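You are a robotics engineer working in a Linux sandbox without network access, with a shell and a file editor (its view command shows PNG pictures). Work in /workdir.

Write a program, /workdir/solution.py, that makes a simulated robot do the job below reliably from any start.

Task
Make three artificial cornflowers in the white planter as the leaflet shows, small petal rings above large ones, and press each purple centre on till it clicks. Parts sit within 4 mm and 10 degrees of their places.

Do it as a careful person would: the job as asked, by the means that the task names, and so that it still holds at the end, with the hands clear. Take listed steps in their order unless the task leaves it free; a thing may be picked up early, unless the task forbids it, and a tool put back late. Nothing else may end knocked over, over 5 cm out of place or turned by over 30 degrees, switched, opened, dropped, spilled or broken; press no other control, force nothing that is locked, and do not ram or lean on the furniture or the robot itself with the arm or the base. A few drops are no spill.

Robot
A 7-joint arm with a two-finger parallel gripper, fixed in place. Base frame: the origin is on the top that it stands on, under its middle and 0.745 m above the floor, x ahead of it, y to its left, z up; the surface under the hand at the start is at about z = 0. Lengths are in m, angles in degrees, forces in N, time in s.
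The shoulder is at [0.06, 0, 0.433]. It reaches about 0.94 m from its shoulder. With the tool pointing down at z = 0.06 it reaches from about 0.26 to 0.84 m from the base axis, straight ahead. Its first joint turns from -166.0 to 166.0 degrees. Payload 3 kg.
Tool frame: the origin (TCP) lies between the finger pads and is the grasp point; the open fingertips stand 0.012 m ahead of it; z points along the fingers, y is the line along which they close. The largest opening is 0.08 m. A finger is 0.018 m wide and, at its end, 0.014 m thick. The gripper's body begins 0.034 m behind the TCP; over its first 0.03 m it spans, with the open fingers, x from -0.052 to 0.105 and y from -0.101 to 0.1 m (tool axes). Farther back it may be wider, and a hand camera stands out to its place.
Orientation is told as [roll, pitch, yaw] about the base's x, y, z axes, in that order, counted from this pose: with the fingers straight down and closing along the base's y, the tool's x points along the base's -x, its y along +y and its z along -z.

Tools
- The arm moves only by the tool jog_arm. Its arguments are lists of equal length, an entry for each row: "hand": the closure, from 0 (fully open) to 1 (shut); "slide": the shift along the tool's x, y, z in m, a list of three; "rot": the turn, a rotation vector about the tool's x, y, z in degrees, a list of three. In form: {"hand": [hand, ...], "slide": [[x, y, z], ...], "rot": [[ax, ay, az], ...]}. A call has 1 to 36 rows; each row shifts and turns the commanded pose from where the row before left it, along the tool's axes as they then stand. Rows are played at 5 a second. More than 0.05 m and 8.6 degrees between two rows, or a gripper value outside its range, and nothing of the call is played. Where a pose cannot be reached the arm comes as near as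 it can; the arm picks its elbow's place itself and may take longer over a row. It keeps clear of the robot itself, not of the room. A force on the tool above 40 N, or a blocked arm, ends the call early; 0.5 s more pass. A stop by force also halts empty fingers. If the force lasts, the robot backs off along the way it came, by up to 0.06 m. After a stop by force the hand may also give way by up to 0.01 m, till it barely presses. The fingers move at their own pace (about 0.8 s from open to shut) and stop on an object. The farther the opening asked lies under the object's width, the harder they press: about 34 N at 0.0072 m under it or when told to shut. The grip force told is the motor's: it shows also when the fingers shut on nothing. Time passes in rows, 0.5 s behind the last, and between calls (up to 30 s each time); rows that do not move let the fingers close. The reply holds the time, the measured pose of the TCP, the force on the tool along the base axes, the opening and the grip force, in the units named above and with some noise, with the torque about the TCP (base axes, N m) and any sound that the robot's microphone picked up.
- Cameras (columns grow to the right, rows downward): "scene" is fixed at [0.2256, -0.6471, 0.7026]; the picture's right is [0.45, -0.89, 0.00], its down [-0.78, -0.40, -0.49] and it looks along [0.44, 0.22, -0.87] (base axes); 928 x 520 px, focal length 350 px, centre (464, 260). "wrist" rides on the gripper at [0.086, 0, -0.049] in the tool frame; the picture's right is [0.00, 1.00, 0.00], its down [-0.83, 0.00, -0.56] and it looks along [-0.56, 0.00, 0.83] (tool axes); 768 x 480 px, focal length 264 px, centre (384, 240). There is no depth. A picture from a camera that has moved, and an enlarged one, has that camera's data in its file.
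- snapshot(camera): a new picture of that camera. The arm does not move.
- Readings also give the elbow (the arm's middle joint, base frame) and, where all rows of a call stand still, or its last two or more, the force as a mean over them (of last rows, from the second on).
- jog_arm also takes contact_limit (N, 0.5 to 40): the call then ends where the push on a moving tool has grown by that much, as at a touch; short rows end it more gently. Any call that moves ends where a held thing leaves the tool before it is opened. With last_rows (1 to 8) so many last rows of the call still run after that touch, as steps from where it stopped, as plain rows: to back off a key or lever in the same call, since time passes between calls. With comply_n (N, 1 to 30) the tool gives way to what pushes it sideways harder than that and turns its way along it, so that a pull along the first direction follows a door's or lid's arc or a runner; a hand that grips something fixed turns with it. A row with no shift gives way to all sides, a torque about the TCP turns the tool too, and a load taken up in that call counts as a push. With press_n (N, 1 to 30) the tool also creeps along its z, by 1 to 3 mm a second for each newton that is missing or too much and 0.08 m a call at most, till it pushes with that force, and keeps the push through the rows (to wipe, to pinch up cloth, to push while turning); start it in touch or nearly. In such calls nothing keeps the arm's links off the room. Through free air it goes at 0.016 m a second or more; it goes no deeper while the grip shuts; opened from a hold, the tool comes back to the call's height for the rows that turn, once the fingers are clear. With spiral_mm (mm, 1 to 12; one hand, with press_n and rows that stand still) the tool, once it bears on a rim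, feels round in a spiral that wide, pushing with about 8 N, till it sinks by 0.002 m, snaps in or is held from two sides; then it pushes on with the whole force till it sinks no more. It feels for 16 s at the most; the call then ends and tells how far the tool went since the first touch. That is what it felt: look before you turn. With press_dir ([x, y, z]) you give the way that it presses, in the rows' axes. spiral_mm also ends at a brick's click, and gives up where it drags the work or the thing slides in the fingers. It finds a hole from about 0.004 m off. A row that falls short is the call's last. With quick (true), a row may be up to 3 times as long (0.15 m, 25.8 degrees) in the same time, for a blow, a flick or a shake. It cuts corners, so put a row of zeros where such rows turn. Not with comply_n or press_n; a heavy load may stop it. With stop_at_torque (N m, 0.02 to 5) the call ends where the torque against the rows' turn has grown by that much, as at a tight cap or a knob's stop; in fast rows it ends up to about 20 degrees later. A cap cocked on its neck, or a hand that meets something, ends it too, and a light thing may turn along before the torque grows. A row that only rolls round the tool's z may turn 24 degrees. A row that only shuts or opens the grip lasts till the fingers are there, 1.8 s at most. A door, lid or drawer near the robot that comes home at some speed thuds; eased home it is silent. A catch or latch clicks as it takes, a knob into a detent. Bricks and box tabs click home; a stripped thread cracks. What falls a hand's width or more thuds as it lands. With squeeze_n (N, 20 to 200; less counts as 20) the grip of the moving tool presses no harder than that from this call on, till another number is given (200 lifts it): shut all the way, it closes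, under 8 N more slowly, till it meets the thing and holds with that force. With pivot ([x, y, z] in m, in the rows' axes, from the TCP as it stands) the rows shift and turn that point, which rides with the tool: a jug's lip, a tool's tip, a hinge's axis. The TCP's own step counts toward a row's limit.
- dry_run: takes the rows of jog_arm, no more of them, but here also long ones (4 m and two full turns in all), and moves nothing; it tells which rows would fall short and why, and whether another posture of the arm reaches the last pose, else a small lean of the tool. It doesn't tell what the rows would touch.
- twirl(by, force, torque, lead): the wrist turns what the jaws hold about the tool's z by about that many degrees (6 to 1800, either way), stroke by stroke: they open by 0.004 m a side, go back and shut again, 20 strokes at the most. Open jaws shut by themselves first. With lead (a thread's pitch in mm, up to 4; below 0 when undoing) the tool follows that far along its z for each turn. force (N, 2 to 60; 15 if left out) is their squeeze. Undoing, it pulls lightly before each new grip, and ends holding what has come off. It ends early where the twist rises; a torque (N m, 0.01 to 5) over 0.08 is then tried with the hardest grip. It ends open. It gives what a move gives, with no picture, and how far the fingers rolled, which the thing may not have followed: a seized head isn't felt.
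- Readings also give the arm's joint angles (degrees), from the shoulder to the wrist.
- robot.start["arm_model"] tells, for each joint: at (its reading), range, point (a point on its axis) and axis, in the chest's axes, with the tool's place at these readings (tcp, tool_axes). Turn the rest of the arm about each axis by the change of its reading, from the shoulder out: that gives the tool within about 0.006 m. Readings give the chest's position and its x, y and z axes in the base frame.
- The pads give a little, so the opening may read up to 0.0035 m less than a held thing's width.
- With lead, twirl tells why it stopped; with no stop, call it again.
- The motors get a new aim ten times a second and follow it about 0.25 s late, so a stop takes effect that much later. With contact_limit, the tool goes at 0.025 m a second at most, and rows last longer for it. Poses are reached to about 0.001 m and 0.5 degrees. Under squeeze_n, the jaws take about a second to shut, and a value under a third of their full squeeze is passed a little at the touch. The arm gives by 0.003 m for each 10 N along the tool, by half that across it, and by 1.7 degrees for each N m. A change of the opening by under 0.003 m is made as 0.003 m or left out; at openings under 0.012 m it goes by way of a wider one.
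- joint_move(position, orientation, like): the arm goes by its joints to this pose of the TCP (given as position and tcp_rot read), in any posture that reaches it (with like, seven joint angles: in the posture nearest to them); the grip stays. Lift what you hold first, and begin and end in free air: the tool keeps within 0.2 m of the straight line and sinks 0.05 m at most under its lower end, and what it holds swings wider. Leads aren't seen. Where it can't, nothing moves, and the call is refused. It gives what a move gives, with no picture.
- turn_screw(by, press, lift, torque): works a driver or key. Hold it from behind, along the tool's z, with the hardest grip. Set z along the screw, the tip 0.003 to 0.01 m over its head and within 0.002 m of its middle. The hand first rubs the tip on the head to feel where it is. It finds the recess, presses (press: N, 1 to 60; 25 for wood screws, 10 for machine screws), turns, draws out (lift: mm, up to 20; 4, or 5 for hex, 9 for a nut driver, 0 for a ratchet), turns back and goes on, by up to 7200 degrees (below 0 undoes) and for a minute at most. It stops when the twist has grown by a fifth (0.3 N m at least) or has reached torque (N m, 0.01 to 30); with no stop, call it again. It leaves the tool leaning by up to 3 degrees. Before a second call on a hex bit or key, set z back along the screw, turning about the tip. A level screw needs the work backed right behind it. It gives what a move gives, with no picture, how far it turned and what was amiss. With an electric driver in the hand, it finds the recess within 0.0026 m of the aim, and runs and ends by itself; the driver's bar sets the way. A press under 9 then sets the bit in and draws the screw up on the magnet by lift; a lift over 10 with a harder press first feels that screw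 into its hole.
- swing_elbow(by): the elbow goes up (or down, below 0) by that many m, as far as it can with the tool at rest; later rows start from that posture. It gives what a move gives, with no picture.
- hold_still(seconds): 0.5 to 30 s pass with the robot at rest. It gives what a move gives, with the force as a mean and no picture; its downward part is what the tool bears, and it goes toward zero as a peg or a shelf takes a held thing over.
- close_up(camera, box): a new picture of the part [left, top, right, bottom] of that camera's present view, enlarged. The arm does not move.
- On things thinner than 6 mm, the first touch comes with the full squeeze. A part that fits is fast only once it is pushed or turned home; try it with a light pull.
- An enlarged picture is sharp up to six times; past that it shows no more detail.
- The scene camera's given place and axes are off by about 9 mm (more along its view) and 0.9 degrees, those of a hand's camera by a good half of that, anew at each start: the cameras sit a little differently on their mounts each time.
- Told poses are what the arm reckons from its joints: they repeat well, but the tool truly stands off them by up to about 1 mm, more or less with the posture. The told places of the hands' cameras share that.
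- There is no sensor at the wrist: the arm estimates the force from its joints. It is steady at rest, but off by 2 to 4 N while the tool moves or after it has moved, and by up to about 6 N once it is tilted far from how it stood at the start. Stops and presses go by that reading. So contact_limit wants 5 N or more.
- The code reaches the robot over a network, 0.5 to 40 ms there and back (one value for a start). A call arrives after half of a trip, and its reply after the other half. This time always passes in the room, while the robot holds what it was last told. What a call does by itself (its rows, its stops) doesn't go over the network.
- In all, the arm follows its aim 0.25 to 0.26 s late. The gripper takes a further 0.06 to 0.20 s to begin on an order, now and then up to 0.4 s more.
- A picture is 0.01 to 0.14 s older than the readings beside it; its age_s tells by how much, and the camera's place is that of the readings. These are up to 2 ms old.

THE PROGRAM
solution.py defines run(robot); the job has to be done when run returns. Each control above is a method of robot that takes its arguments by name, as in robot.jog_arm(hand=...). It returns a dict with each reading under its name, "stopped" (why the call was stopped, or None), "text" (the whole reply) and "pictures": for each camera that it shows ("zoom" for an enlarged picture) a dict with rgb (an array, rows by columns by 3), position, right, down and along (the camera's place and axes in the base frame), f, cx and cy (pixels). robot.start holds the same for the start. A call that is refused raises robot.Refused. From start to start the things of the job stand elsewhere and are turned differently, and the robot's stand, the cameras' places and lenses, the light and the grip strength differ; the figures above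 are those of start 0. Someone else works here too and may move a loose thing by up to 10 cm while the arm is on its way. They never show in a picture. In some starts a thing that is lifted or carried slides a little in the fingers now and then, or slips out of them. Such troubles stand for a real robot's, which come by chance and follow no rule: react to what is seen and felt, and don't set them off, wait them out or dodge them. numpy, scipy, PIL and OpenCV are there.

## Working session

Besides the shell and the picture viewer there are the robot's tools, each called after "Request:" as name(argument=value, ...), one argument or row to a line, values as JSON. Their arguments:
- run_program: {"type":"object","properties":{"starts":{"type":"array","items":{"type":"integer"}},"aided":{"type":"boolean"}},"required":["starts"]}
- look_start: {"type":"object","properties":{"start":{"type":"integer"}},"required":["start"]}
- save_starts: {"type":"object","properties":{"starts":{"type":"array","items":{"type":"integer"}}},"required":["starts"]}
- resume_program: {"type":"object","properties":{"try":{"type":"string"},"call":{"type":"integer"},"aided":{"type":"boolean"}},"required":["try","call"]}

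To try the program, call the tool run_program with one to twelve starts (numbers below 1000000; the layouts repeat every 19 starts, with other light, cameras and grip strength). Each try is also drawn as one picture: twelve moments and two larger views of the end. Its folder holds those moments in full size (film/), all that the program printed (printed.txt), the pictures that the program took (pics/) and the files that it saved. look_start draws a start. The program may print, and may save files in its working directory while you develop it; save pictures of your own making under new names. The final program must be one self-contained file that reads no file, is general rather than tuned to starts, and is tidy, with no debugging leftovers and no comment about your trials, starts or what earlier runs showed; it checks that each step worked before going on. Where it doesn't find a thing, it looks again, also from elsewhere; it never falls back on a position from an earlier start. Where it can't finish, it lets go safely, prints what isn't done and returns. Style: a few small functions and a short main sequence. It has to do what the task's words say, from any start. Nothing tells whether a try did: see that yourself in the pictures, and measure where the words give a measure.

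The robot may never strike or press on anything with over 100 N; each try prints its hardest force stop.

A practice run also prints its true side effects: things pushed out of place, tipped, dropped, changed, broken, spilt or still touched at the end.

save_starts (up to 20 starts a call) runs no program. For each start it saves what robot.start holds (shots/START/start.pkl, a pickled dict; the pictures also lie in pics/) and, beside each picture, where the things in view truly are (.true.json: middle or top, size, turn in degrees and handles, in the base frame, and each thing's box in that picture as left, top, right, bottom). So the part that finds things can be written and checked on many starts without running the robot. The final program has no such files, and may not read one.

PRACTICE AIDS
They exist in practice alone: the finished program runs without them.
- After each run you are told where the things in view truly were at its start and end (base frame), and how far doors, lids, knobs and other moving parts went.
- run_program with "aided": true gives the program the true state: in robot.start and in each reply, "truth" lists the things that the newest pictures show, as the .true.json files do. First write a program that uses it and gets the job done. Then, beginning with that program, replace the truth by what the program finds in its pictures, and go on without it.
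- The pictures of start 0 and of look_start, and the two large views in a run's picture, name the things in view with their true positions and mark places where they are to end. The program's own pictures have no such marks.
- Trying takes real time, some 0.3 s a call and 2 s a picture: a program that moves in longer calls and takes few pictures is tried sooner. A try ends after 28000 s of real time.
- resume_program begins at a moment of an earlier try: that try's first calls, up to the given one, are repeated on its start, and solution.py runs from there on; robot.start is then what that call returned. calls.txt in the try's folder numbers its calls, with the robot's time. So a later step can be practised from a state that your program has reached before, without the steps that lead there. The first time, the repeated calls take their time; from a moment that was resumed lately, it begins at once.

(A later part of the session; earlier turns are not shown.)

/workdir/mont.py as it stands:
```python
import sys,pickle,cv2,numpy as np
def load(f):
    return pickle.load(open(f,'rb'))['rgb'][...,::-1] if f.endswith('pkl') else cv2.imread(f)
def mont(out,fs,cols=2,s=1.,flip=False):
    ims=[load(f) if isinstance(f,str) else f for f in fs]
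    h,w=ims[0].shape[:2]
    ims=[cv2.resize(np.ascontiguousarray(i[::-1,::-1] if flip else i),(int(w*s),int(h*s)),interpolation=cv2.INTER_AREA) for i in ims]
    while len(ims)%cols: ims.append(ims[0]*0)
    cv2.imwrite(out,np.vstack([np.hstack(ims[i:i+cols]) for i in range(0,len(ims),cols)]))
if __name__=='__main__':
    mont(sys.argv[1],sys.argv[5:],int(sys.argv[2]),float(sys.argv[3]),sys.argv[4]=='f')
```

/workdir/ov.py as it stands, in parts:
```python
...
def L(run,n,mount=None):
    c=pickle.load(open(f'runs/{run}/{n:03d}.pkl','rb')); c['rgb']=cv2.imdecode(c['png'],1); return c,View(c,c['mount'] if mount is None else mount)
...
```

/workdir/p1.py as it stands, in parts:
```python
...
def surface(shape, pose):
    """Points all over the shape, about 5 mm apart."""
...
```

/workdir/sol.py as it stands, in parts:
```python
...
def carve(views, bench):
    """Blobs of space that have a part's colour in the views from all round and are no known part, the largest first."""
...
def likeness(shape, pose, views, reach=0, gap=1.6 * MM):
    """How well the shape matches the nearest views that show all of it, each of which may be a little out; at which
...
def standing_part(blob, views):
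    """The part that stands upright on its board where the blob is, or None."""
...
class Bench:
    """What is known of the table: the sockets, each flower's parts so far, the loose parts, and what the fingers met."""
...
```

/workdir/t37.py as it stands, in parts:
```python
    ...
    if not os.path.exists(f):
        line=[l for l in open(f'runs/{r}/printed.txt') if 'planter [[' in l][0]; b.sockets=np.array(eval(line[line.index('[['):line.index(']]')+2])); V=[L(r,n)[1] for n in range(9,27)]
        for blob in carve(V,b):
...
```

```bash
cd /workdir; cat > t39.py <<'E'
from ov import *
import sys
for a in sys.argv[1:]:
    r,n0=a.split(':'); n0=int(n0); C=[L(r,n) for n in range(n0,n0+18)]; V=[c[1] for c in C]
    b=Bench(); line=[l for l in open(f'runs/{r}/printed.txt') if 'planter [[' in l][0]; b.sockets=np.array(eval(line[line.index('[['):line.index(']]')+2])); print(a)
    for blob in carve(V,b):
        if all(np.linalg.norm(surface(*part) - np.median(blob.points, 0), axis=1).min() > .016 for part in b.parts):
            p=standing_part(blob,V)
            if p: b.parts.append(p)
            if p: print(' ',len(blob.points),np.median(blob.points,0).round(3),'top',blob.points[:,2].max().round(3),np.ptp(blob.points,axis=0).round(3)[:2],p.shape.name,round(likeness(*p,V)[0],2))
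E
grep -n "fit" runs/024_start56/printed.txt | sed -n '14,24p' | cut -c1-110;  python3 t39.py 024_start60:9; python3 t39.py 024_start65:9 | tail -7
```

```text
28:  fit stem tip [49, 50] at [ 0.3165 -0.3091  0.1528] d=[-2.8  4.1  1.9] tilt=0.6 s=0.02 c=0.00
35:  fit stem tip [77, 78] at [ 0.3146 -0.3054  0.1526] d=[-4.2  3.6  1.7] tilt=0.6 s=0.02 c=0.00
37:  fit short stem [97, 98] at [ 0.5534 -0.4632  0.0085] d=[-0.4 -7.9  0.6] tilt=1.3 s=0.12 c=0.04
41:  fit stem tip [107, 108] at [ 0.3207 -0.3043  0.1521] d=[1.9 4.7 1.2] tilt=0.5 s=0.02 c=0.00
43:  fit short stem [127, 128] at [ 0.5528 -0.4635  0.0088] d=[-0.3 -8.1  0.9] tilt=0.9 s=0.12 c=0.03
47:  fit stem tip [137, 138] at [ 0.3201 -0.3047  0.1528] d=[1.3 4.4 1.9] tilt=0.3 s=0.01 c=0.00
49:  fit short stem [157, 158] at [ 0.5564 -0.4624  0.008 ] d=[ 1.  -9.3 -0. ] tilt=0.6 s=0.09 c=0.04
53:  fit stem tip [167, 168] at [ 0.3189 -0.3048  0.1525] d=[0.  4.2 1.6] tilt=0.4 s=0.01 c=0.00
55:  fit short stem [187, 188] at [ 0.553  -0.4631  0.0083] d=[ 0.1 -8.3  0.3] tilt=0.8 s=0.09 c=0.03
59:  fit stem tip [197, 198] at [ 0.3188 -0.305   0.1528] d=[-0.1  4.1  1.9] tilt=0.7 s=0.02 c=0.00
61:  fit short stem [217, 218] at [ 0.5553 -0.4634  0.0089] d=[ 0.1 -8.7  1. ] tilt=0.5 s=0.11 c=0.04
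024_start60:9
  2222 [ 0.761 -0.254  0.02 ] top 0.062 [0.063 0.048] large blue ring 0.62
  1403 [ 0.656 -0.251  0.023] top 0.059 [0.048 0.048] large yellow ring 0.66
  1095 [ 0.086 -0.326  0.026] top 0.059 [0.078 0.027] leaf pair 0.72
  887 [ 0.137 -0.377  0.023] top 0.053 [0.078 0.018] leaf pair 0.74
  772 [ 0.197 -0.317  0.023] top 0.047 [0.075 0.018] leaf pair 0.72
  515 [ 0.629 -0.338  0.02 ] top 0.047 [0.033 0.033] small blue ring 0.7
  488 [ 0.785 -0.341  0.02 ] top 0.047 [0.045 0.027] small yellow ring 0.56
  470 [ 0.077 -0.446  0.023] top 0.056 [0.021 0.018] cup 0.72
  430 [ 0.227 -0.437  0.023] top 0.056 [0.018 0.018] cup 0.72
  428 [ 0.152 -0.44   0.023] top 0.059 [0.024 0.018] cup 0.73
  303 [ 0.713 -0.362  0.026] top 0.044 [0.03 0.03] pink bud ring 0.56
  172 [ 0.779 -0.434  0.017] top 0.035 [0.024 0.009] centre 0.6
  137 [ 0.704 -0.434  0.017] top 0.035 [0.015 0.012] centre 0.68
  125 [ 0.629 -0.434  0.017] top 0.032 [0.012 0.009] centre 0.75
  112 [ 0.068 -0.254  0.083] top 0.14 [0.009 0.009] short stem 0.59
  107 [ 0.143 -0.251  0.089] top 0.137 [0.006 0.009] short stem 0.59
  34 [ 0.215 -0.248  0.088] top 0.098 [0.006 0.009] long stem 0.63
  20 [ 0.689 -0.359  0.05 ] top 0.053 [0.006 0.006] pink bud ring 0.57
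  177 [ 0.059 -0.245  0.092] top 0.143 [0.009 0.015] short stem 0.61
  163 [ 0.761 -0.419  0.017] top 0.035 [0.021 0.012] centre 0.65
  146 [ 0.134 -0.245  0.083] top 0.137 [0.009 0.009] short stem 0.6
  139 [ 0.206 -0.248  0.104] top 0.173 [0.009 0.009] long stem 0.64
  138 [ 0.686 -0.419  0.017] top 0.035 [0.015 0.009] centre 0.73
  116 [ 0.611 -0.416  0.017] top 0.032 [0.012 0.009] centre 0.78
  37 [ 0.674 -0.344  0.05 ] top 0.062 [0.009 0.009] pink bud ring 0.62
```

```bash
cd /workdir && ls && wc -l p1.py p2.py p3.py p4.py sol.py solution.py && cat p1.py
```

```text
a.txt
b.txt
bak
base.py
bench26.pk
cal.pk
cal.py
dev.py
dev2.py
dev3.py
dev4.py
hold.py
kin.py
leaflet.py
lib.py
main1.py
main2.py
meas.py
mk.sh
mont.py
ov.py
p1.py
p2.py
p3.py
p4.py
pics
pr.sh
runs
shots
slides.py
sol.py
solution.py
start0
t1.py
t10.py
t11.py
t12.py
t13.py
t14.py
t15.py
t16.py
t17.py
t18.py
t19.py
t2.py
t20.py
t21.py
t22.py
t23.py
t24.py
t25.py
t26.py
t27.py
t28.py
t29.py
t3.py
t30.py
t31.py
t32.py
t33.py
t34.py
t35.py
t36.py
t37.py
t38.py
t39.py
t4.py
t5.py
t6.py
t7.py
t8.py
t9.py
tl.py
tr.sh
v
v_all.txt
   301 p1.py
   194 p2.py
   250 p3.py
   502 p4.py
  1247 sol.py
  1324 solution.py
  3818 total
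"""Builds three cornflowers in the planter from the parts on the two boards, as the leaflet shows."""
from collections import namedtuple
from functools import lru_cache
from itertools import product

import cv2
import numpy as np
from scipy import ndimage
from scipy.optimize import least_squares
from scipy.spatial import cKDTree
from scipy.spatial.transform import Rotation

MM = 0.001
UP = np.array([0., 0., 1.])
SHOULDER = np.array([.06, 0, .433])
TABLE = np.array([[-.04, -.59, .002], [.88, -.17, .19]])  # the room that is searched, and its cells
CELL = 3 * MM
PITCH, SOCKET_HEIGHT, BED = .092, .054, .049  # the planter's sockets, and the height of its bed
STEREO, HOVER = .032, .065  # half the way between two pictures; how far from a part they are taken
CAMERA = np.array([.086, 0, -.049])
CAMERA_AXES = Rotation.from_matrix([[0, -.8286, -.56], [1, 0, 0], [0, -.56, .8286]]).as_matrix()

# Hue from, hue to, least saturation.
COLOURS = {'green': (64, 160, .2), 'bright green': (68, 150, .3), 'yellow': (42, 64, .5), 'blue': (205, 258, .25),
           'pink': (318, 375, .3), 'purple': (262, 335, .15), 'cream': (22, 58, .15)}

# A pose is the middle of a thing's foot and its axes: z runs up its bore, x along its leaves.
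Pose = namedtuple('Pose', 'p R')
# A shape (mm) has turned pieces, each a colour and a profile of (height, radius), a hold, the height at which the next
# part rests on it, how deep it is threaded before it is let go, and perhaps the edge of a leaf blade.
Shape = namedtuple('Shape', 'name pieces hold seat depth blade', defaults=[None] * 4)
# The gripped point's height and width, how far it lies ahead of the TCP, and the hand's usual pitch; for a point off
# the axis also how far out it lies and how the hand is turned there.
Hold = namedtuple('Hold', 'height width ahead pitch out turn', defaults=[0, (0, 0, 0)])
Fit = namedtuple('Fit', 'pose score colour')
Part = namedtuple('Part', 'shape pose')
Blob = namedtuple('Blob', 'colour points')


def stem_shape(name, length, collar):
    profile = [(0, 0), (0, 1.4), (2, 2.6), (collar - 5, 2.6), (collar - 1, 5.2), (collar, 5.2), (collar, 2.6),
               (length - 2, 2.6), (length, 1.4), (length, 0)]
    return Shape(name, [('green', profile)], Hold(length - 27, 5.2, 0, -35), collar, 37)


def ring_shape(name, colour, hub, rim, radius, depth):
    pieces = [('green', [(0, 2.95), (0, 6.17), (hub, 6.17), (hub, 2.95)]), (colour, [(3, 6.1), (rim, radius), (rim, 0)])]
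    return Shape(name, pieces, Hold(rim, 2 * radius + 2, 3.5, 0), hub, depth)


SHORT, LONG = stem_shape('short stem', 130, 60), stem_shape('long stem', 165, 82)
LEAF = Shape('leaf pair', [('green', [(0, 3.1), (0, 6.2), (14, 6.2), (14, 3.1)])], Hold(14, 12, 5.5, 0), 0, 36,
             [(6, .6, 2.9), (10, 4, 7.9), (15, 6.7, 13.7), (21, 7.9, 19.5), (27, 7.1, 24.3), (34, 4.3, 28.7), (41, .5, 31.6)])
CUP = Shape('cup', [('green', [(0, 3), (0, 5.9), (3, 8), (6, 9.45), (10, 10.55), (14, 10.8), (19, 10.05), (24, 7.65), (24, 2.42),
                               (48.4, 2.42), (50.5, 1.15), (50.5, 0)])], Hold(38, 5, 0, 0), 24, 12)
LARGE_BLUE, LARGE_YELLOW = (ring_shape(f'large {c} ring', c, 9.2, 12.5, 26, 22) for c in ('blue', 'yellow'))
SMALL_BLUE, SMALL_YELLOW = (ring_shape(f'small {c} ring', c, 9.1, 13.5, 18, 12.5) for c in ('blue', 'yellow'))
BUD = ring_shape('pink bud ring', 'pink', 18.3, 22.5, 19, 22)
CENTRE = Shape('centre', [('purple', [(0, 2.8), (0, 6.95), (13.5, 6.95), (13.5, 6.3)]), ('purple', [(15, 5.6), (17, 5.6), (17, 0)])],
               Hold(13, 13.5, 5.5, 0), 0, 5.5)
SOCKET = Shape('socket', [('cream', [(-.1, 8), (0, 8), (0, 5.2)])])
STEM_TIP = Shape('stem tip', [('green', [(-45, 2.6), (-2, 2.6), (0, 1.4), (0, 0)])])
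SOCKET_DEPTH, CUP_DEPTH, BOARD = .0345, .013, .008

# The leaflet's steps as (flower, part), the flowers counted from the left, and each flower's leaves against the row.
STALKS = [(1, LONG), (2, SHORT), (0, SHORT), (0, LEAF), (1, LEAF), (2, LEAF)]
HEADS = [(0, CUP), (1, CUP), (2, CUP), (0, LARGE_BLUE), (1, LARGE_YELLOW), (2, BUD), (0, SMALL_BLUE), (1, SMALL_YELLOW),
         (0, CENTRE), (1, CENTRE), (2, CENTRE)]
STEPS = STALKS + HEADS
LEAF_TURNS = (25, -15, 35)
# How far beside the measured post the hand aims, each time that a part has not gone on.
NUDGES = np.array([(0, 0, 0), (0, 0, 0), (1.5, 0, 0), (-1.5, 0, 0), (0, 1.5, 0), (0, -1.5, 0), (3, 0, 0), (-3, 0, 0)]) * MM
STEMS = SHORT, LONG
SHAPES = list({shape.name: shape for _, shape in STEPS}.values())


# ---------------------------------------------------------------- geometry

def unit(v):
    return v / np.maximum(np.linalg.norm(v, axis=-1, keepdims=True), 1e-12)


def rotation(angles):
    return Rotation.from_euler('xyz', angles, degrees=True).as_matrix()


def tool_axes(angles):
    return rotation(angles) @ np.diag([-1., 1., -1.])


def heading(v):
    return np.degrees(np.arctan2(v[1], v[0]))


def tilt(R):
    return np.degrees(np.arccos(np.clip(R[2, 2], -1, 1)))


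def upright(p, yaw=0.):
    return Pose(np.array(p, float), rotation([0, 0, yaw]))


def compose(a, b):
    return Pose(a.p + a.R @ b.p, a.R @ b.R)


def inverse(a):
    return Pose(-a.R.T @ a.p, a.R.T)


def along(pose, height):
    return pose.p + height * pose.R[:, 2]


def shifted(pose, by):
    return Pose(pose.p + by, pose.R)


def backed(tool, by):
    return shifted(tool, -by * tool.R[:, 2])


def spun(pose, angle):
    return Pose(pose.p, pose.R @ rotation([0, 0, angle]))


def between(a, b, step):
    """Poses on the straight way from a to b, a step and 7 degrees apart at the most."""
    turn = Rotation.from_matrix(a.R.T @ b.R).as_rotvec()
    count = int(max(np.linalg.norm(b.p - a.p) / step, np.linalg.norm(turn) / np.radians(7))) + 1
    return [Pose(a.p + s * (b.p - a.p), a.R @ Rotation.from_rotvec(s * turn).as_matrix()) for s in np.arange(1, count + 1) / count]


def grid(*axes):
    return np.array(list(product(*axes)), float)


def height_of(shape):
    return max([z for _, profile in shape.pieces for z, _ in profile] + [z for _, _, z in shape.blade or []]) * MM


def surface(shape, pose):
    """Points all over the shape, about 5 mm apart."""
    points = [(sx * x, sy * y, z) for x, y, z in shape.blade or [] for sx in (-1, 1) for sy in (-1, 1)]
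    for _, profile in shape.pieces:
        for a, b in zip(profile, profile[1:]):
            for z, r in np.linspace(a, b, int(np.hypot(a[0] - b[0], a[1] - b[1]) / 5) + 1, endpoint=False):
                points += [(r * np.cos(t), r * np.sin(t), z) for t in np.linspace(0, 2 * np.pi, int(r) + 2, endpoint=False)]
    return pose.p + np.array(points) * MM @ pose.R.T


# ---------------------------------------------------------------- seeing

class View:
    """A picture of the hand's camera, with the camera's measured mounting error taken out."""

    def __init__(self, picture, mount):
        axes = Rotation.from_matrix(np.array([picture[k] for k in ('right', 'down', 'along')]).T).as_matrix()
        self.eye = picture['position'] + axes @ mount[:3]
        self.axes = axes @ Rotation.from_rotvec(mount[3:]).as_matrix()
        self.f, self.middle = picture['f'], np.array([picture['cx'], picture['cy']]) - .5
        self.rgb = cv2.GaussianBlur(picture['rgb'].astype('f4'), (0, 0), .8)

    def pixels(self, points):
        d = (points - self.eye) @ self.axes
        return self.middle + self.f * d[..., :2] / np.maximum(d[..., 2:], 1e-4)

    def sees(self, points, margin=3):
        uv = self.pixels(points)
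        return ((uv > margin) & (uv < np.array(self.rgb.shape[1::-1]) - margin)).all(-1)

    def sample(self, image, points):
        uv = self.pixels(points).astype('f4')
        return cv2.remap(image, uv[..., 0], uv[..., 1], cv2.INTER_LINEAR, borderMode=cv2.BORDER_REPLICATE)

    @lru_cache(14)
    def mask(self, colour):
        hsv = cv2.cvtColor(cv2.GaussianBlur(self.rgb, (0, 0), .8) + 3, cv2.COLOR_RGB2HSV)
        low, high, least = COLOURS[colour]
        off = np.abs((hsv[..., 0] - (low + high) / 2 + 180) % 360 - 180)
        return np.clip(((high - low) / 2 - off) / 8 + .5, 0, 1) * np.clip((hsv[..., 1] - least) / .12 + .5, 0, 1)

    @lru_cache(14)
    def edges(self, blur):
        """Cosine and sine of twice the direction across the edge at each pixel; short where there is none."""
        soft = cv2.GaussianBlur(np.sqrt(self.rgb), (0, 0), blur) * blur / 8
        gx, gy = cv2.Sobel(soft, -1, 1, 0), cv2.Sobel(soft, -1, 0, 1)
        both = np.dstack([(gx * gx - gy * gy).sum(2), 2 * (gx * gy).sum(2)])
        return both / ((gx * gx + gy * gy).sum(2, keepdims=True) + .1 ** 2)


def turned_edges(profile, eye):
    """Rows (point, outward normal, tangent, 1 for silhouette or 0 for crease) of what an eye sees of a turned piece."""
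    zr = np.array(profile, float) * MM
    normals = unit(np.diff(zr, axis=0) * [1, -1])[:, ::-1]
    reach, toward, rows = np.hypot(*eye[:2]), np.arctan2(eye[1], eye[0]), []

    def add(z, r, angle, normal, tangent, outer):
        z, r, angle = np.broadcast_arrays(z, r, angle + toward)
        out, round_ = np.c_[np.cos(angle), np.sin(angle), 0 * z], np.c_[-np.sin(angle), np.cos(angle), 0 * z]
        run = round_ if tangent is None else tangent[1] * out + tangent[0] * UP
        rows.append(np.c_[r[:, None] * out + z[:, None] * UP, normal[1] * out + normal[0] * UP, run, outer + 0 * z])

    for a, b, normal in zip(zr, zr[1:], normals):
        cosine = (a[1] - normal[0] * (eye[2] - a[0]) / normal[1]) / reach if abs(normal[1]) > .01 else 9
        if abs(cosine) < 1:
            count = int(np.clip(np.linalg.norm(b - a) / MM, 1, 30))
            z, r = (a + (b - a) * (np.arange(count)[:, None] + .5) / count).T
            for side in (-1, 1):
                add(z, r, side * np.arccos(cosine), normal, b - a, 1)
    for i, (z, r) in enumerate(zr):
        pair = normals[[max(i - 1, 0), min(i, len(normals) - 1)]]
        if r == 0 or pair[0, 1] * pair[1, 0] < pair[0, 0] * pair[1, 1] - 1e-9:
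            continue
        angle = np.linspace(-np.pi, np.pi, int(np.clip(6 * r / MM, 12, 48)), endpoint=False)
        faces = np.sum([n[1] * (reach * np.cos(angle) - r) + n[0] * (eye[2] - z) > 0 for n in pair], axis=0)
        add(z, r, angle[faces == 1], pair.sum(0), None, 1)
        if pair[0] @ pair[1] < .5 or i in (0, len(normals)):
            add(z, r, angle[faces == 2], (0, 1), None, 0)
    return np.vstack(rows)


def blade_edges(blade):
    edge = np.array(blade) * MM
    mid, run = (edge[1:] + edge[:-1]) / 2, np.diff(edge, axis=0)
    rows = np.vstack([np.c_[mid + k * run, np.tile([0, 1, 0], (len(mid), 1)), run, np.ones(len(mid))] for k in (-.3, 0, .3)])
    return np.vstack([rows * ([sx, sy, 1] * 3 + [1]) for sx in (-1, 1) for sy in (-1, 1)])


def outline(shape, pose, eye):
    """For each piece: its colour, edge points, their outward directions as seen, and which of them are silhouette."""
    local = pose.R.T @ (eye - pose.p)
    pieces = [(colour, turned_edges(profile, local)) for colour, profile in shape.pieces]
    for colour, rows in pieces + ([('green', blade_edges(shape.blade))] if shape.blade else []):
        out = unit(np.cross(rows[:, 6:9], rows[:, :3] - local))
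        out *= np.where((out * rows[:, 3:6]).sum(1, keepdims=True) < 0, -1, 1)
        yield colour, pose.p + rows[:, :3] @ pose.R.T, out @ pose.R.T, rows[:, 9] > 0


def match(shape, pose, views, shifts, gap=1.2 * MM):
    """For each shift of the pose: how well the shape's colours end at its outline, and how well edges run along it."""
    colours, edges = [], []
    for view in views:
        blur = max(1, round(.35 * gap * view.f / np.linalg.norm(pose.p - view.eye)))
        for colour, points, out, outer in outline(shape, pose, view.eye):
            moved, mask = shifts[:, None] + points, view.mask(colour)
            colours.append((view.sample(mask, moved - gap * out) - view.sample(mask, moved + gap * out))[:, outer])
            if colour == shape.pieces[0][0]:
                u, v = unit(view.pixels(points + MM * out) - view.pixels(points)).T
                edges.append((view.sample(view.edges(blur), moved) * np.c_[u * u - v * v, 2 * u * v]).sum(2))
    return np.hstack(colours).mean(1), np.hstack(edges).mean(1)


def edge_offsets(shape, pose, view, reach):
    """Edge points, their directions, how far along these the picture's edge lies, and how clear it is."""
    steps = np.arange(-reach - .3 * MM, reach + .31 * MM, .05 * MM)
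    blur = max(1.5, .5 * np.linalg.norm(pose.p - view.eye) / view.f / (.05 * MM))
    for colour, points, out, outer in outline(shape, pose, view.eye):
        if colour != shape.pieces[0][0]:
            continue
        line = points[:, None] + steps[:, None] * out[:, None]
        seen = np.sqrt(view.sample(view.rgb, line))
        slope = np.linalg.norm(ndimage.gaussian_filter1d(seen, blur, axis=1, order=1, mode='nearest'), axis=2) * blur
        peak = (slope >= np.roll(slope, 1, 1)) & (slope >= np.roll(slope, -1, 1)) & (np.abs(steps) <= reach)
        fall = -ndimage.gaussian_filter1d(view.sample(view.mask(colour), line), 8, axis=1, order=1, mode='nearest') * 20
        merit = peak * np.tanh(slope / .15) * np.where(outer[:, None], np.clip(.5 + fall, .1, 1), .6) / (1 + (steps / reach) ** 2)
        yield points, out, steps[merit.argmax(1)], merit.max(1) * view.sees(points)


def refine(shape, pose, views, prior, spread):
    """Moves the pose onto the edges in the views, held to the prior by its spread; gives the share of edges met too."""
    stiff = np.kron(np.eye(2), prior.R.T) / np.array(spread)[:, None]
    pivot = height_of(shape) / 2
    for reach in np.array([2.5, 2, 1.5, 1, .7, .5]) * MM:
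        points, out, offset, merit = map(np.concatenate, zip(*[e for v in views for e in edge_offsets(shape, pose, v, reach)]))
        middle = along(pose, pivot)
        rows = np.c_[out, np.cross(points - middle, out)]
        back = np.r_[along(prior, pivot) - middle, Rotation.from_matrix(prior.R @ pose.R.T).as_rotvec()]
        step = np.zeros(6)
        for _ in range(6):
            weight = merit / (1 + ((rows @ step - offset) / (.25 * reach)) ** 2) / (.5 * MM) ** 2
            step = np.linalg.solve((rows.T * weight) @ rows + stiff.T @ stiff, (rows.T * weight) @ offset + stiff.T @ stiff @ back)
        R = Rotation.from_rotvec(step[3:]).as_matrix() @ pose.R
        pose = Pose(middle + step[:3] - pivot * R[:, 2], R)
    return pose, np.mean((np.abs(rows @ step - offset) < .3 * MM) & (merit > .1))


def fit(shape, guess, views, reach, turn):
    """The pose near the guess that the views show best; reach (mm) and turn (degrees) go by the guess's axes."""
    reach, found = np.array(reach) * MM, []
    shifts = grid(*[np.linspace(-r, r, 2 * int(r / (1.5 * MM)) + 1) if r >= 1.5 * MM else [0] for r in reach]) @ guess.R.T
    if turn[2] > 45:
        guess = max((spun(guess, spin) for spin in range(-90, 90, 5)), key=lambda g: sum(match(shape, g, views, shifts)).max())
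    score = sum(match(shape, guess, views, shifts)) - .05 * np.sum((shifts @ guess.R / reach) ** 2, axis=1)
    for _ in range(3):
        shift = shifts[score.argmax()]
        score[np.linalg.norm(shifts - shift, axis=1) < 2.5 * MM] = -9
        pose, met = refine(shape, Pose(guess.p + shift, guess.R), views, guess, np.r_[reach, np.radians(turn)] / 2)
        colour, edge = match(shape, pose, views, np.zeros((1, 3)), .8 * MM)
        found.append(Fit(pose, (met + colour[0] + edge[0]) / 3, colour[0]))
    return max(found, key=lambda f: f.score)
```

```bash
cd /workdir && cat p2.py
```

```text
# ---------------------------------------------------------------- the arm

class Trouble(Exception):
    """A step went wrong and has to be begun anew."""


def hand_boxes(opening):
    """Opposite corners, in the tool frame, of both fingertips, both fingers, palm, back, camera and wrist."""
    w = opening / 2
    return np.array([[(-.009, w, -.012), (.009, w + .014, .012)], [(-.009, -w - .014, -.012), (.009, -w, .012)],
                     [(-.01, w, -.036), (.01, w + .028, -.012)], [(-.01, -w - .028, -.036), (.01, -w, -.012)],
                     [(-.028, -.104, -.12), (.028, .104, -.036)], [(-.054, -.035, -.1), (0, .035, -.036)],
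                     [(0, -.024, -.11), (.106, .024, -.035)], [(-.075, -.075, -.33), (.075, .075, -.11)]])


def lowest(tool, boxes):
    return tool.p[2] + (boxes * tool.R[2]).min(1).sum(1).min()


def wrist_of(tool):
    """Where the wrist joint is: behind the hand and to the side of the base."""
    z = tool.R[:, 2]
    return tool.p - .21 * z + .088 * unit(np.cross(z, np.cross((SHOULDER - tool.p) * [1, 1, 0], z)))


def clearance(tool, opening, points):
    """The least gap between the points and the hand or the wrist joint."""
    boxes, local = hand_boxes(opening), (points[:, None] - tool.p) @ tool.R
    gaps = np.linalg.norm(np.maximum(np.maximum(boxes[:, 0] - local, local - boxes[:, 1]), 0), axis=2)
    return min(gaps.min(), np.linalg.norm(points - wrist_of(tool), axis=1).min() - .055)


def facing(tool, point, least=4):
    """The tool's pose shifted on the level till the camera sees the point well, clear of the fingers."""
    eye = tool.p + tool.R @ CAMERA
    x, _, z = tool.R.T @ (point - eye)
    angle = np.clip(np.arctan2(-x, z), np.radians(least), np.radians(40))
    ray = tool.R @ [-np.sin(angle), 0, np.cos(angle)]
    return shifted(tool, point - eye - ray * (point[2] - eye[2]) / ray[2])


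def looking_down(tool):
    """The tool's pose with the fingers turned to within 40 degrees of straight down."""
    over = np.radians(max(140 - tilt(tool.R), 0))
    return Pose(tool.p, Rotation.from_rotvec(over * unit(np.cross(UP, tool.R[:, 2]))).as_matrix() @ tool.R)


class Arm:
    def __init__(self, robot):
        self.robot, self.reading, self.model = robot, robot.start, robot.start['arm_model']
        self.closure, self.mount, self.clicked = 0., np.zeros(6), False
        self.part = self.held = None

    @property
    def pose(self):
        return Pose(np.array(self.reading['position'], float), tool_axes(self.reading['tcp_rot']))

    def moved(self, joints):
        """How the first joints, at these angles, move the link behind them from where the model has it."""
        pose, count = Pose(np.array(self.robot.start['chest position'], float), np.eye(3)), len(joints)
        turns = np.array(self.model['axis'][:count]) * (joints - self.model['at'][:count])[:, None]
        for R, point in zip(Rotation.from_rotvec(turns, degrees=True).as_matrix(), np.array(self.model['point'])):
            pose = compose(pose, Pose(point - R @ point, R))
        return pose

    def forward(self, joints):
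        return compose(self.moved(joints), Pose(np.array(self.model['tcp']), np.array(self.model['tool_axes']).T))

    def clear_of(self, tool, obstacles):
        """Joint angles for the pose if the forearm's end, which bulges along the wrist's axis, has room there; else None."""
        joints = self.joints_for(tool)
        if joints is not None:
            link = self.moved(joints[:5])
            balls = link.p + (self.model['point'][5] + np.outer([0, .04, .08], self.model['axis'][5])) @ link.R.T
            if min(balls[:, 2].min(), np.linalg.norm(obstacles[:, None] - balls, axis=2).min()) > .06:
                return joints

    def joints_for(self, tool):
        """Joint angles for the pose with the elbow up and the forearm unrolled, or None if it is not well within reach."""
        def miss(q):
            pose, over = self.forward(q), q[6] - np.clip(q[6], low[6] + 7, high[6] - 7)
            return np.r_[(pose.p - tool.p) / MM, 100 * (pose.R - tool.R).ravel(), q[2] / 40, q[4] / 120, over]
        if np.linalg.norm(wrist_of(tool) - SHOULDER) > .73:
            return None
        bearing, (low, high) = heading(tool.p - SHOULDER), np.array(self.model['range']).T
        roll = (bearing - heading(tool.R[:, 1]) + 270 - (low[6] + high[6]) / 2) % 360 - 180 + (low[6] + high[6]) / 2
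        solved = least_squares(miss, [bearing, 20, 0, 130, 0, 40, roll], method='lm', max_nfev=300)
        q = solved.x
        if np.abs(solved.fun[:12]).max() < .5 and (q > low + 3).all() and (q < high - 2).all() and abs(q[2]) < 28 and q[3] > 31:
            return q

    def note(self, reading):
        self.reading = reading
        self.clicked |= any(line.startswith('heard') and ('snap' in line or 'click' in line) for line in reading['text'].split('\n'))
        if self.part and (reading['width'] < min(.4 * self.part.hold.width * MM, .002) or 'left the tool' in reading['text']):
            name, self.part = self.part.name, None
            raise Trouble(f'the {name} slipped out of the fingers')

    def follow(self, poses, **options):
        """Moves the tool through the poses, one in each row; tells whether it went all the way."""
        steps = [compose(inverse(a), b) for a, b in zip([self.pose] + poses, poses)]
        slide, rot = np.round([[s.p, Rotation.from_matrix(s.R).as_rotvec(degrees=True)] for s in steps], 8).swapaxes(0, 1).tolist()
        for k in range(0, len(steps), 36):
            rows = slice(k, k + 36)
            self.note(self.robot.jog_arm(hand=[self.closure] * len(rot[rows]), slide=slide[rows], rot=rot[rows], **options))
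            if self.reading['stopped']:
                return False
        return np.linalg.norm(self.pose.p - poses[-1].p) < .006

    def go(self, goal, step=.04, rest=1, **options):
        return self.follow(between(self.pose, goal, step) + [goal] * rest, **options)

    def creep(self, goal, step=.003, limit=7):
        """Moves slowly and stops at a touch."""
        return self.go(goal, step, rest=0, contact_limit=limit)

    def settle(self, goal, point=(0, 0, 0)):
        """Corrects the last millimetre, so that the point of the tool frame is where the goal has it."""
        for _ in range(3):
            error = goal.p + goal.R @ point - self.pose.p - self.pose.R @ point
            if np.linalg.norm(error) > .3 * MM:
                self.go(shifted(self.pose, error), .002)

    def grip(self, opening):
        self.closure = float(np.clip(1 - opening / .08, 0, 1))
        self.note(self.robot.jog_arm(hand=[self.closure] * 2, slide=[[0, 0, 0]] * 2, rot=[[0, 0, 0]] * 2, squeeze_n=20))

    def wait(self):
        self.note(self.robot.hold_still(seconds=.5))

    def swing(self, goal, splits=2):
        """Goes by the joints through free air, in halves if the whole way is refused."""
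        joints = self.joints_for(goal)
        if joints is None:
            raise Trouble('a pose is out of reach')
        angles = Rotation.from_matrix(goal.R @ np.diag([-1., 1., -1.])).as_euler('xyz', degrees=True)
        try:
            self.note(self.robot.joint_move(position=goal.p.tolist(), orientation=angles.tolist(), like=joints.tolist()))
        except self.robot.Refused as refusal:
            if not splits:
                raise Trouble(str(refusal))
            half = self.forward((joints + self.reading['joint angles']) / 2)
            self.swing(self.above(half, min(self.underside(self.pose), self.underside(goal))), splits - 1)
            self.swing(goal, splits - 1)
        if self.reading['stopped']:
            raise Trouble('the arm was stopped on its way')

    def underside(self, tool):
        """The height of the lowest point of the hand and of what it holds."""
        low = lowest(tool, hand_boxes(.08))
        return min(low, surface(self.part, compose(tool, self.held))[:, 2].min()) if self.part else low

    def above(self, tool, level):
        """The tool's pose raised till all is over the level, and drawn toward mid reach as far as the arm needs it."""
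        tool = shifted(tool, max(level - self.underside(tool), 0) * UP)
        out = (tool.p - SHOULDER) * [1, 1, 0]
        for share in np.linspace(0, 1, 13):
            pose = shifted(tool, share * (.52 * unit(out) - out))
            if self.joints_for(pose) is not None:
                return pose
        return tool

    def travel(self, goal, level):
        """Rises over the level, crosses, and stops over the goal."""
        if self.underside(self.pose) < level - .005:
            self.go(self.above(self.pose, level), rest=0)
        goal = self.above(goal, level)
        if np.linalg.norm(goal.p - self.pose.p) < .15 and np.trace(goal.R.T @ self.pose.R) > 2.9:
            self.go(goal, .02)
        else:
            self.swing(goal)

    def zoom(self, box):
        return View(self.robot.close_up(camera='wrist', box=list(map(float, box)))['pictures']['zoom'], self.mount)

    def look(self, points, margin):
        """A picture of the hand's camera, enlarged to just take in the points and the margin round them."""
        axes, size = self.pose.R @ CAMERA_AXES, np.array([384., 240.])
        d = (points - self.pose.p - self.pose.R @ CAMERA) @ axes - self.mount[:3]
        d[:, 2] = np.maximum(d[:, 2], .02)
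        low, high = (size + 264 * (d[:, :2] - margin) / d[:, 2:]).min(0), (size + 264 * (d[:, :2] + margin) / d[:, 2:]).max(0)
        half = size * np.clip(((high - low) / 2 / size).max(), 1 / 6, .99)
        middle = np.clip((low + high) / 2, half, 2 * size - half)
        return self.zoom(np.r_[middle - half, middle + half])

    def measure(self, shape, guess, reach, turn):
        """Fits the shape to two pictures, taken from either side of where the tool stands."""
        stand, views = self.pose, []
        for side in (-1, 1):
            self.go(shifted(stand, side * STEREO * stand.R[:, 1]), .02, rest=2)
            views.append(self.look(surface(shape, guess), max(reach) * MM + .004))
        return fit(shape, guess, views, reach, turn)
```

```bash
cd /workdir && cat p3.py
```

```text
# ---------------------------------------------------------------- finding things

STATIONS = [Pose(np.array([x, y, .36]), tool_axes([0, pitch, yaw])) for x, y, yaw, pitch in (
    (.42, -.38, 90, 12), (.64, -.37, 90, 12), (.66, -.32, -80, 10), (.46, -.33, -90, 10), (.25, -.36, -80, 10),
    (.28, -.38, 90, 8), (.22, -.44, 100, -12), (.1, -.38, 90, 8), (.04, -.44, 80, -12))]
SURVEY_LEVEL = .29
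# The hand's yaw, pitch and height over the planter for measuring the camera.
SIGHTS = [(135, 0, .15), (80, 25, .2), (40, -20, .16), (10, 25, .15), (-30, 0, .2), (-60, 30, .15), (-100, 0, .15)]
# The room behind the work, where the leaflet leans, and the robot's own foot.
FIXTURES = np.vstack([grid(np.arange(.26, .77, .02), np.arange(0, .31, .02)) @ [[1, 0, 0], [0, .5, .866]] + [0, -.2, 0],
                      [(.11 * np.cos(t), .11 * np.sin(t), z) for t, z in grid(np.arange(0, 6.3, .2), np.arange(0, .4, .03))]])


def find_planter(view):
    """The three sockets of the dark bed in a white rim that the view shows, from left (-x) to right."""
    px = 2 * MM
    x, y = np.meshgrid(np.arange(-70, 71) * px, np.arange(-20, 21) * px)
    model = (np.abs(x) > .133) | (np.abs(y) > .033) | (np.hypot((x + PITCH / 2) % PITCH - PITCH / 2, y) < .008)
    light, best = np.log(view.rgb.mean(2) + 10), (.4, None)
    square = np.stack(np.meshgrid(np.arange(-190, 191) * px, np.arange(-150, 151) * px, [0.]), -1)[:, :, 0]
    for yaw in range(-90, 90, 2):
        plane = square @ rotation([0, 0, yaw]).T + [*TABLE.mean(0)[:2], SOCKET_HEIGHT]
        _, score, _, (i, j) = cv2.minMaxLoc(cv2.matchTemplate(view.sample(light, plane), model.astype('f4'), cv2.TM_CCOEFF_NORMED))
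        if score > best[0]:
            best = score, row_of(plane[j + 20, i + 70], rotation([0, 0, yaw])[:, 0])
    return best[1]


def row_of(middle, direction):
    return middle + np.outer([-PITCH, 0, PITCH], unit(direction))


def sight_sockets(arm, sockets):
    """For each stand over the planter: the camera's pose, the joints, which sockets it sees and in which directions."""
    for yaw, pitch, height in SIGHTS:
        arm.travel(Pose(sockets[1] + height * UP, tool_axes([0, pitch, yaw])), .185)
        arm.wait()
        view, rays = arm.look(sockets, .03), {}
        for i, socket in enumerate(sockets):
            guesses = [upright(socket + nearer * unit(view.eye - socket)) for nearer in (-.016, 0, .016)]
            rough = [fit(SOCKET, guess, [view], [24, 24, .01], [.01] * 3).pose for guess in guesses]
            pose, met = max((refine(SOCKET, r, [view], r, [.02] * 3 + [1e-4] * 3) for r in rough), key=lambda r: r[1])
            if met > .7:
                rays[i] = unit(pose.p - view.eye) @ view.axes
        yield Pose(view.eye, view.axes), np.array(arm.reading['joint angles']), list(rays), np.reshape(list(rays.values()), (-1, 3))


def calibrate(arm, sockets):
    """Measures how the camera sits on the hand, and the sockets with it; None if the pictures disagree."""
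    arm.mount = np.zeros(6)
    sights = list(sight_sockets(arm, sockets))

    def miss(row, mount, joint_errors=np.zeros(7)):
        gaps, mounting = [], Pose(mount[:3], Rotation.from_rotvec(mount[3:]).as_matrix())
        for camera, joints, seen, rays in sights:
            error = compose(arm.forward(joints + np.degrees(joint_errors)), inverse(arm.forward(joints)))
            camera = compose(error, compose(camera, mounting))
            gaps.append(np.cross(rays @ camera.R.T, row_of(row[:3], row[3:])[seen] - camera.p).ravel() / MM)
        return np.r_[np.concatenate(gaps), mount * np.repeat([25, 15], 3), 50 * joint_errors, np.linalg.norm(row[3:]) - 1]
    options, row = dict(x_scale=MM, loss='soft_l1', f_scale=.2), np.r_[sockets[1], unit(sockets[2] - sockets[0])]
    solved = least_squares(lambda x: miss(x[:6], x[6:12], x[12:]), np.r_[row, np.zeros(13)], **options)
    if sum(len(seen) for _, _, seen, _ in sights) >= 12 and np.sort(np.abs(solved.fun))[-3] < .8:
        arm.mount = solved.x[6:12]
        row = least_squares(miss, row, args=(arm.mount,), **options).x
        return row_of(row[:3], row[3:] * [1, 1, 0])


def locate_planter(arm, bench):
    """Looks for the planter from one station after the other; the first time, it measures the camera on it too."""
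    for stand in STATIONS:
        arm.travel(stand, max(bench.level(), SURVEY_LEVEL))
        arm.wait()
        sockets = find_planter(arm.zoom([4, 2, 764, 477]))
        if sockets is not None and bench.sockets is None:
            sockets = calibrate(arm, sockets)
        elif sockets is not None:
            sockets[:, 2], view = bench.sockets[:, 2], arm.look(sockets, .04)
            fits = [fit(SOCKET, upright(socket), [view], [7, 7, .01], [.01] * 3) for socket in sockets]
            sockets = np.array([f.pose.p if f.score > .4 else socket for f, socket in zip(fits, sockets)])
            moved = np.median(np.linalg.norm(sockets - bench.sockets, axis=1)) > .0025
            sockets = row_of(sockets.mean(0), sockets[2] - sockets[0]) if moved else bench.sockets
        if sockets is not None:
            bench.sockets = sockets
            return
    raise Trouble('the planter is not to be seen')


def in_planter(points, sockets):
    """Which points lie in the planter or in the room that its flowers take."""
    local = (points - sockets[1]) @ rotation([0, 0, heading(sockets[2] - sockets[0])])
    x, y, z = np.abs(local[..., 0]), np.abs(local[..., 1]), local[..., 2]
    off = np.hypot(np.minimum(x, np.abs(x - PITCH)), y)
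    return (x < .14) & (y < .04) & (points[..., 2] < BED) | (off < .009) | (off < .05) & (z > .024)


def unhidden(view, things):
    """255 at the view's pixels that none of the things, each a set of points, covers; else 0."""
    free = np.full(view.rgb.shape[:2], 255, 'u1')
    for points in things:
        if view.sees(points, -200).all():
            cv2.fillConvexPoly(free, cv2.convexHull(view.pixels(points).astype('i4')), 0)
    return cv2.erode(free, np.ones((5, 5)))


def carve(views, bench):
    """Blobs of space that have a part's colour in the views from all round and are no known part, the largest first."""
    colours, known = ('bright green', 'yellow', 'blue', 'pink', 'purple'), [surface(*part) for part in bench.known()]
    planter = np.vstack([bench.rim(), bench.rim() * [1, 1, 0]])
    maps = [np.dstack([cv2.dilate(255 * view.mask(c), np.ones((3, 3))) for c in colours]
                      + [unhidden(view, known), unhidden(view, known + [planter])]).astype('u1') for view in views]
    floor = np.stack(np.meshgrid(*[np.arange(a, b, CELL) for a, b in TABLE.T[:2]], [0.]), -1)[:, :, 0]
    heights, solid, blobs = np.arange(*TABLE[:, 2], CELL), [], []
    for z in heights:
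        cells, votes, count = floor + z * UP, 0, 0
        for view, layers in zip(views, maps):
            ray, shown = cells - view.eye, view.sample(layers, cells)
            seen = view.sees(cells) & (np.hypot(ray[..., 0], ray[..., 1]) < -1.6 * ray[..., 2]) & (shown[..., -1 if z < BED else -2] > 0)
            votes, count = votes + seen[..., None] * shown[..., :-2] / 255, count + seen[..., None]
        solid.append((votes > np.maximum(.72 * count, 2.2)) & ~in_planter(cells, bench.sockets)[..., None])
    for k, colour in enumerate(colours):
        labels, _ = ndimage.label(np.array(solid)[..., k], np.ones((3, 3, 3)))
        for layer, row, column in ndimage.value_indices(labels, ignore_value=0).values():
            if len(layer) >= 15 and heights[layer.min()] < .1:
                blobs.append(Blob(colour.split()[-1], floor[row, column] + heights[layer, None] * UP))
    return sorted(blobs, key=lambda blob: -len(blob.points))


def on_board(pose):
    return tilt(pose.R) < 8 and abs(pose.p[2] - BOARD) < .004


def turn_reach(shape):
    """How far a standing part may be turned from its guess, in degrees: stems lean in their rail, leaves point."""
    return [4, 4, .5] if shape in STEMS else [1.5, 1.5, 8 if shape.blade else .5]


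def likeness(shape, pose, views, reach=0, gap=1.6 * MM):
    """How well the shape matches the nearest views that show all of it, each of which may be a little out; at which
    shift of up to reach steps it does so; and those views."""
    points, steps = surface(shape, pose), np.arange(-reach - 1, reach + 2) * 1.6 * MM
    near = sorted((v for v in views if v.sees(points).all()), key=lambda v: np.linalg.norm(v.eye - pose.p))[:6]
    if len(near) < 2:
        return 0, pose, near
    shifts = grid(steps, steps, [0])
    scores = np.array([sum(match(shape, pose, [view], shifts, gap)) / 2 for view in near]).reshape(-1, len(steps), len(steps))
    score = (.3 * scores + .7 * ndimage.maximum_filter(scores, (1, 3, 3))).mean(0)
    return score.max(), shifted(pose, shifts[score.argmax()]), near


def standing_at(blob):
    """An upright pose on the board, in the blob's middle and along its length."""
    middle = np.median(blob.points[:, :2], 0)
    return upright([*middle, BOARD], heading(np.linalg.svd(blob.points[:, :2] - middle, full_matrices=False)[2][0]))


def standing_part(blob, views):
    """The part that stands upright on its board where the blob is, or None."""
    found = [(.45, None)]
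    for shape in (s for s in SHAPES if s.pieces[-1][0] == blob.colour):
        score, pose, near = likeness(shape, standing_at(blob), views, 9, 2 * MM)
        if score > .25:
            pose = refine(shape, pose, near, pose, [.002, .002, .0003, *np.radians(turn_reach(shape)) / 2])[0]
            found.append((likeness(shape, pose, near)[0] * (1.08 if shape is LONG else 1), Part(shape, pose)))
    return max(found, key=lambda f: f[0])[1]


def swarm(shape, blob, views, known, rng, count=2400):
    """Poses that keep the shape inside its colour in all views, bred from random ones through the blob."""
    local, maps = surface(shape, upright([0, 0, 0])), []
    middle = local.mean(0)
    local = rng.permutation(local - middle)[:90]
    for view in views:
        mask, scale = view.mask(shape.pieces[-1][0]), MM * view.f / np.linalg.norm(view.eye - blob.points[0])
        away = cv2.distanceTransform((mask < .5).astype('u1'), cv2.DIST_L2, 3) / scale
        maps.append((cv2.GaussianBlur(mask, (0, 0), scale) + 2 * np.exp(-away / 10)) / 3 * np.where(unhidden(view, known), 1, .6).astype('f4'))
    turns = Rotation.from_quat(rng.normal(size=(count, 4)))
    p, R, best = rng.choice(blob.points, count) - turns.apply(rng.choice(local, count)), turns.as_matrix(), np.full(count, -np.inf)
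    for step in np.geomspace(.01, .0006, 60):
        new_p = p + step * rng.normal(size=p.shape)
        new_R = Rotation.from_rotvec(step / np.abs(local).max() * rng.normal(size=p.shape)).as_matrix() @ R
        points = new_p[:, None] + local @ new_R.swapaxes(1, 2)
        score = np.mean([v.sample(m, points).mean(1) for v, m in zip(views, maps)], 0) + 30 * np.minimum(points[..., 2].min(1), 0)
        better = score > best
        p[better], R[better], best[better] = new_p[better], new_R[better], score[better]
        keep = np.argsort(-best)[:max(int(.93 * len(best)), 100)]
        p, R, best = p[keep], R[keep], best[keep]
    return [Pose(a - b @ middle, b) for a, b in zip(p, R)]


def lying_fit(shape, blob, views, known):
    """The shape's best fit to the blob's views in any orientation."""
    rng, shifts, half = np.random.default_rng(0), grid(*[range(-4, 5, 2)] * 3) * MM, height_of(shape) / 2

    def scored(pose, turn=np.zeros(3)):
        R = pose.R @ Rotation.from_rotvec(turn).as_matrix()
        pose = Pose(along(pose, half) - half * R[:, 2], R)
        score = sum(match(shape, pose, views, shifts, 1.6 * MM))
        return score.max(), shifted(pose, shifts[score.argmax()])
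    tries = [scored(pose) for pose in swarm(shape, blob, views, known, rng)]
    for angle in np.array([.006, .005, .004, .003, .002]) / max(2 * half, .02):
        tries = sorted(tries, key=lambda t: -t[0])[:12]
        tries += [scored(pose, angle * rng.normal(size=3)) for _, pose in tries for _ in range(6)]
    poses = [pose for _, pose in sorted(tries, key=lambda t: -t[0])[:4]]
    poses += [scored(pose, [np.pi, 0, 0])[1] for pose in poses[:2]]
    fallen = max((fit(shape, pose, views, [3] * 3, [20, 20, 20 if shape.blade else .5]) for pose in poses), key=lambda f: f.score)
    standing = fit(shape, standing_at(blob), views, [10, 10, 1], turn_reach(shape))
    return fallen if fallen.score > standing.score + .03 else standing


def close_views(arm, bench, points, margin):
    """Enlarged pictures of the points from all sides that the arm reaches."""
    middle, level, views = np.median(points, 0), bench.level(), []
    for yaw in (150, 90, 30, -30, -90, -150):
        for pitch, angle in ((0, 26), (0, 40), (-12, 40), (0, 4)):
            stand = facing(Pose(middle * [1, 1, 0] + (level + .02) * UP, tool_axes([0, pitch, yaw])), middle, angle)
            if clearance(stand, .08, FIXTURES) > .01 and arm.clear_of(stand, FIXTURES) is not None:
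                arm.travel(stand, level)
                arm.wait()
                views.append(arm.look(points, margin))
                break
    return views


def lying_part(arm, bench, shape, blobs):
    """Looks closely at the blobs that might be the shape, and gives the part or None."""
    size = np.ptp(surface(shape, upright([0, 0, 0])), axis=0).max()
    blobs = [(b, np.ptp(b.points[:, :2], axis=0).max()) for b in blobs if b.colour == shape.pieces[-1][0]]
    for blob, extent in [(b, extent) for b, extent in blobs if extent < 1.5 * size + .03][:4]:
        views = close_views(arm, bench, blob.points, .015 + .7 * max(size - extent, 0))
        found = len(views) > 1 and lying_fit(shape, blob, views, [surface(*part) for part in bench.known()])
        if found and found.score > .37:
            p, R = found.pose
            return Part(shape, Pose(p, R if shape.blade else rotation([0, tilt(R), heading(R[:, 2])])))


def survey(arm, bench):
    """Finds all loose parts anew: first those on the boards, then any that are still missing."""
    views = []
    for stand in STATIONS:
        arm.travel(stand, max(bench.level(), SURVEY_LEVEL))
        arm.wait()
        views += [arm.zoom([0, 40, 416, 300]), arm.zoom([352, 40, 768, 300])]
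    bench.parts = [part for part in bench.parts if on_board(part.pose) and likeness(*part, views)[0] > .45]
    for blob in carve(views, bench):
        if all(np.linalg.norm(surface(*part) - np.median(blob.points, 0), axis=1).min() > .016 for part in bench.parts):
            bench.parts += filter(None, [standing_part(blob, views)])
    for shape in bench.missing():
        bench.parts += filter(None, [lying_part(arm, bench, shape, carve(views, bench))])
```

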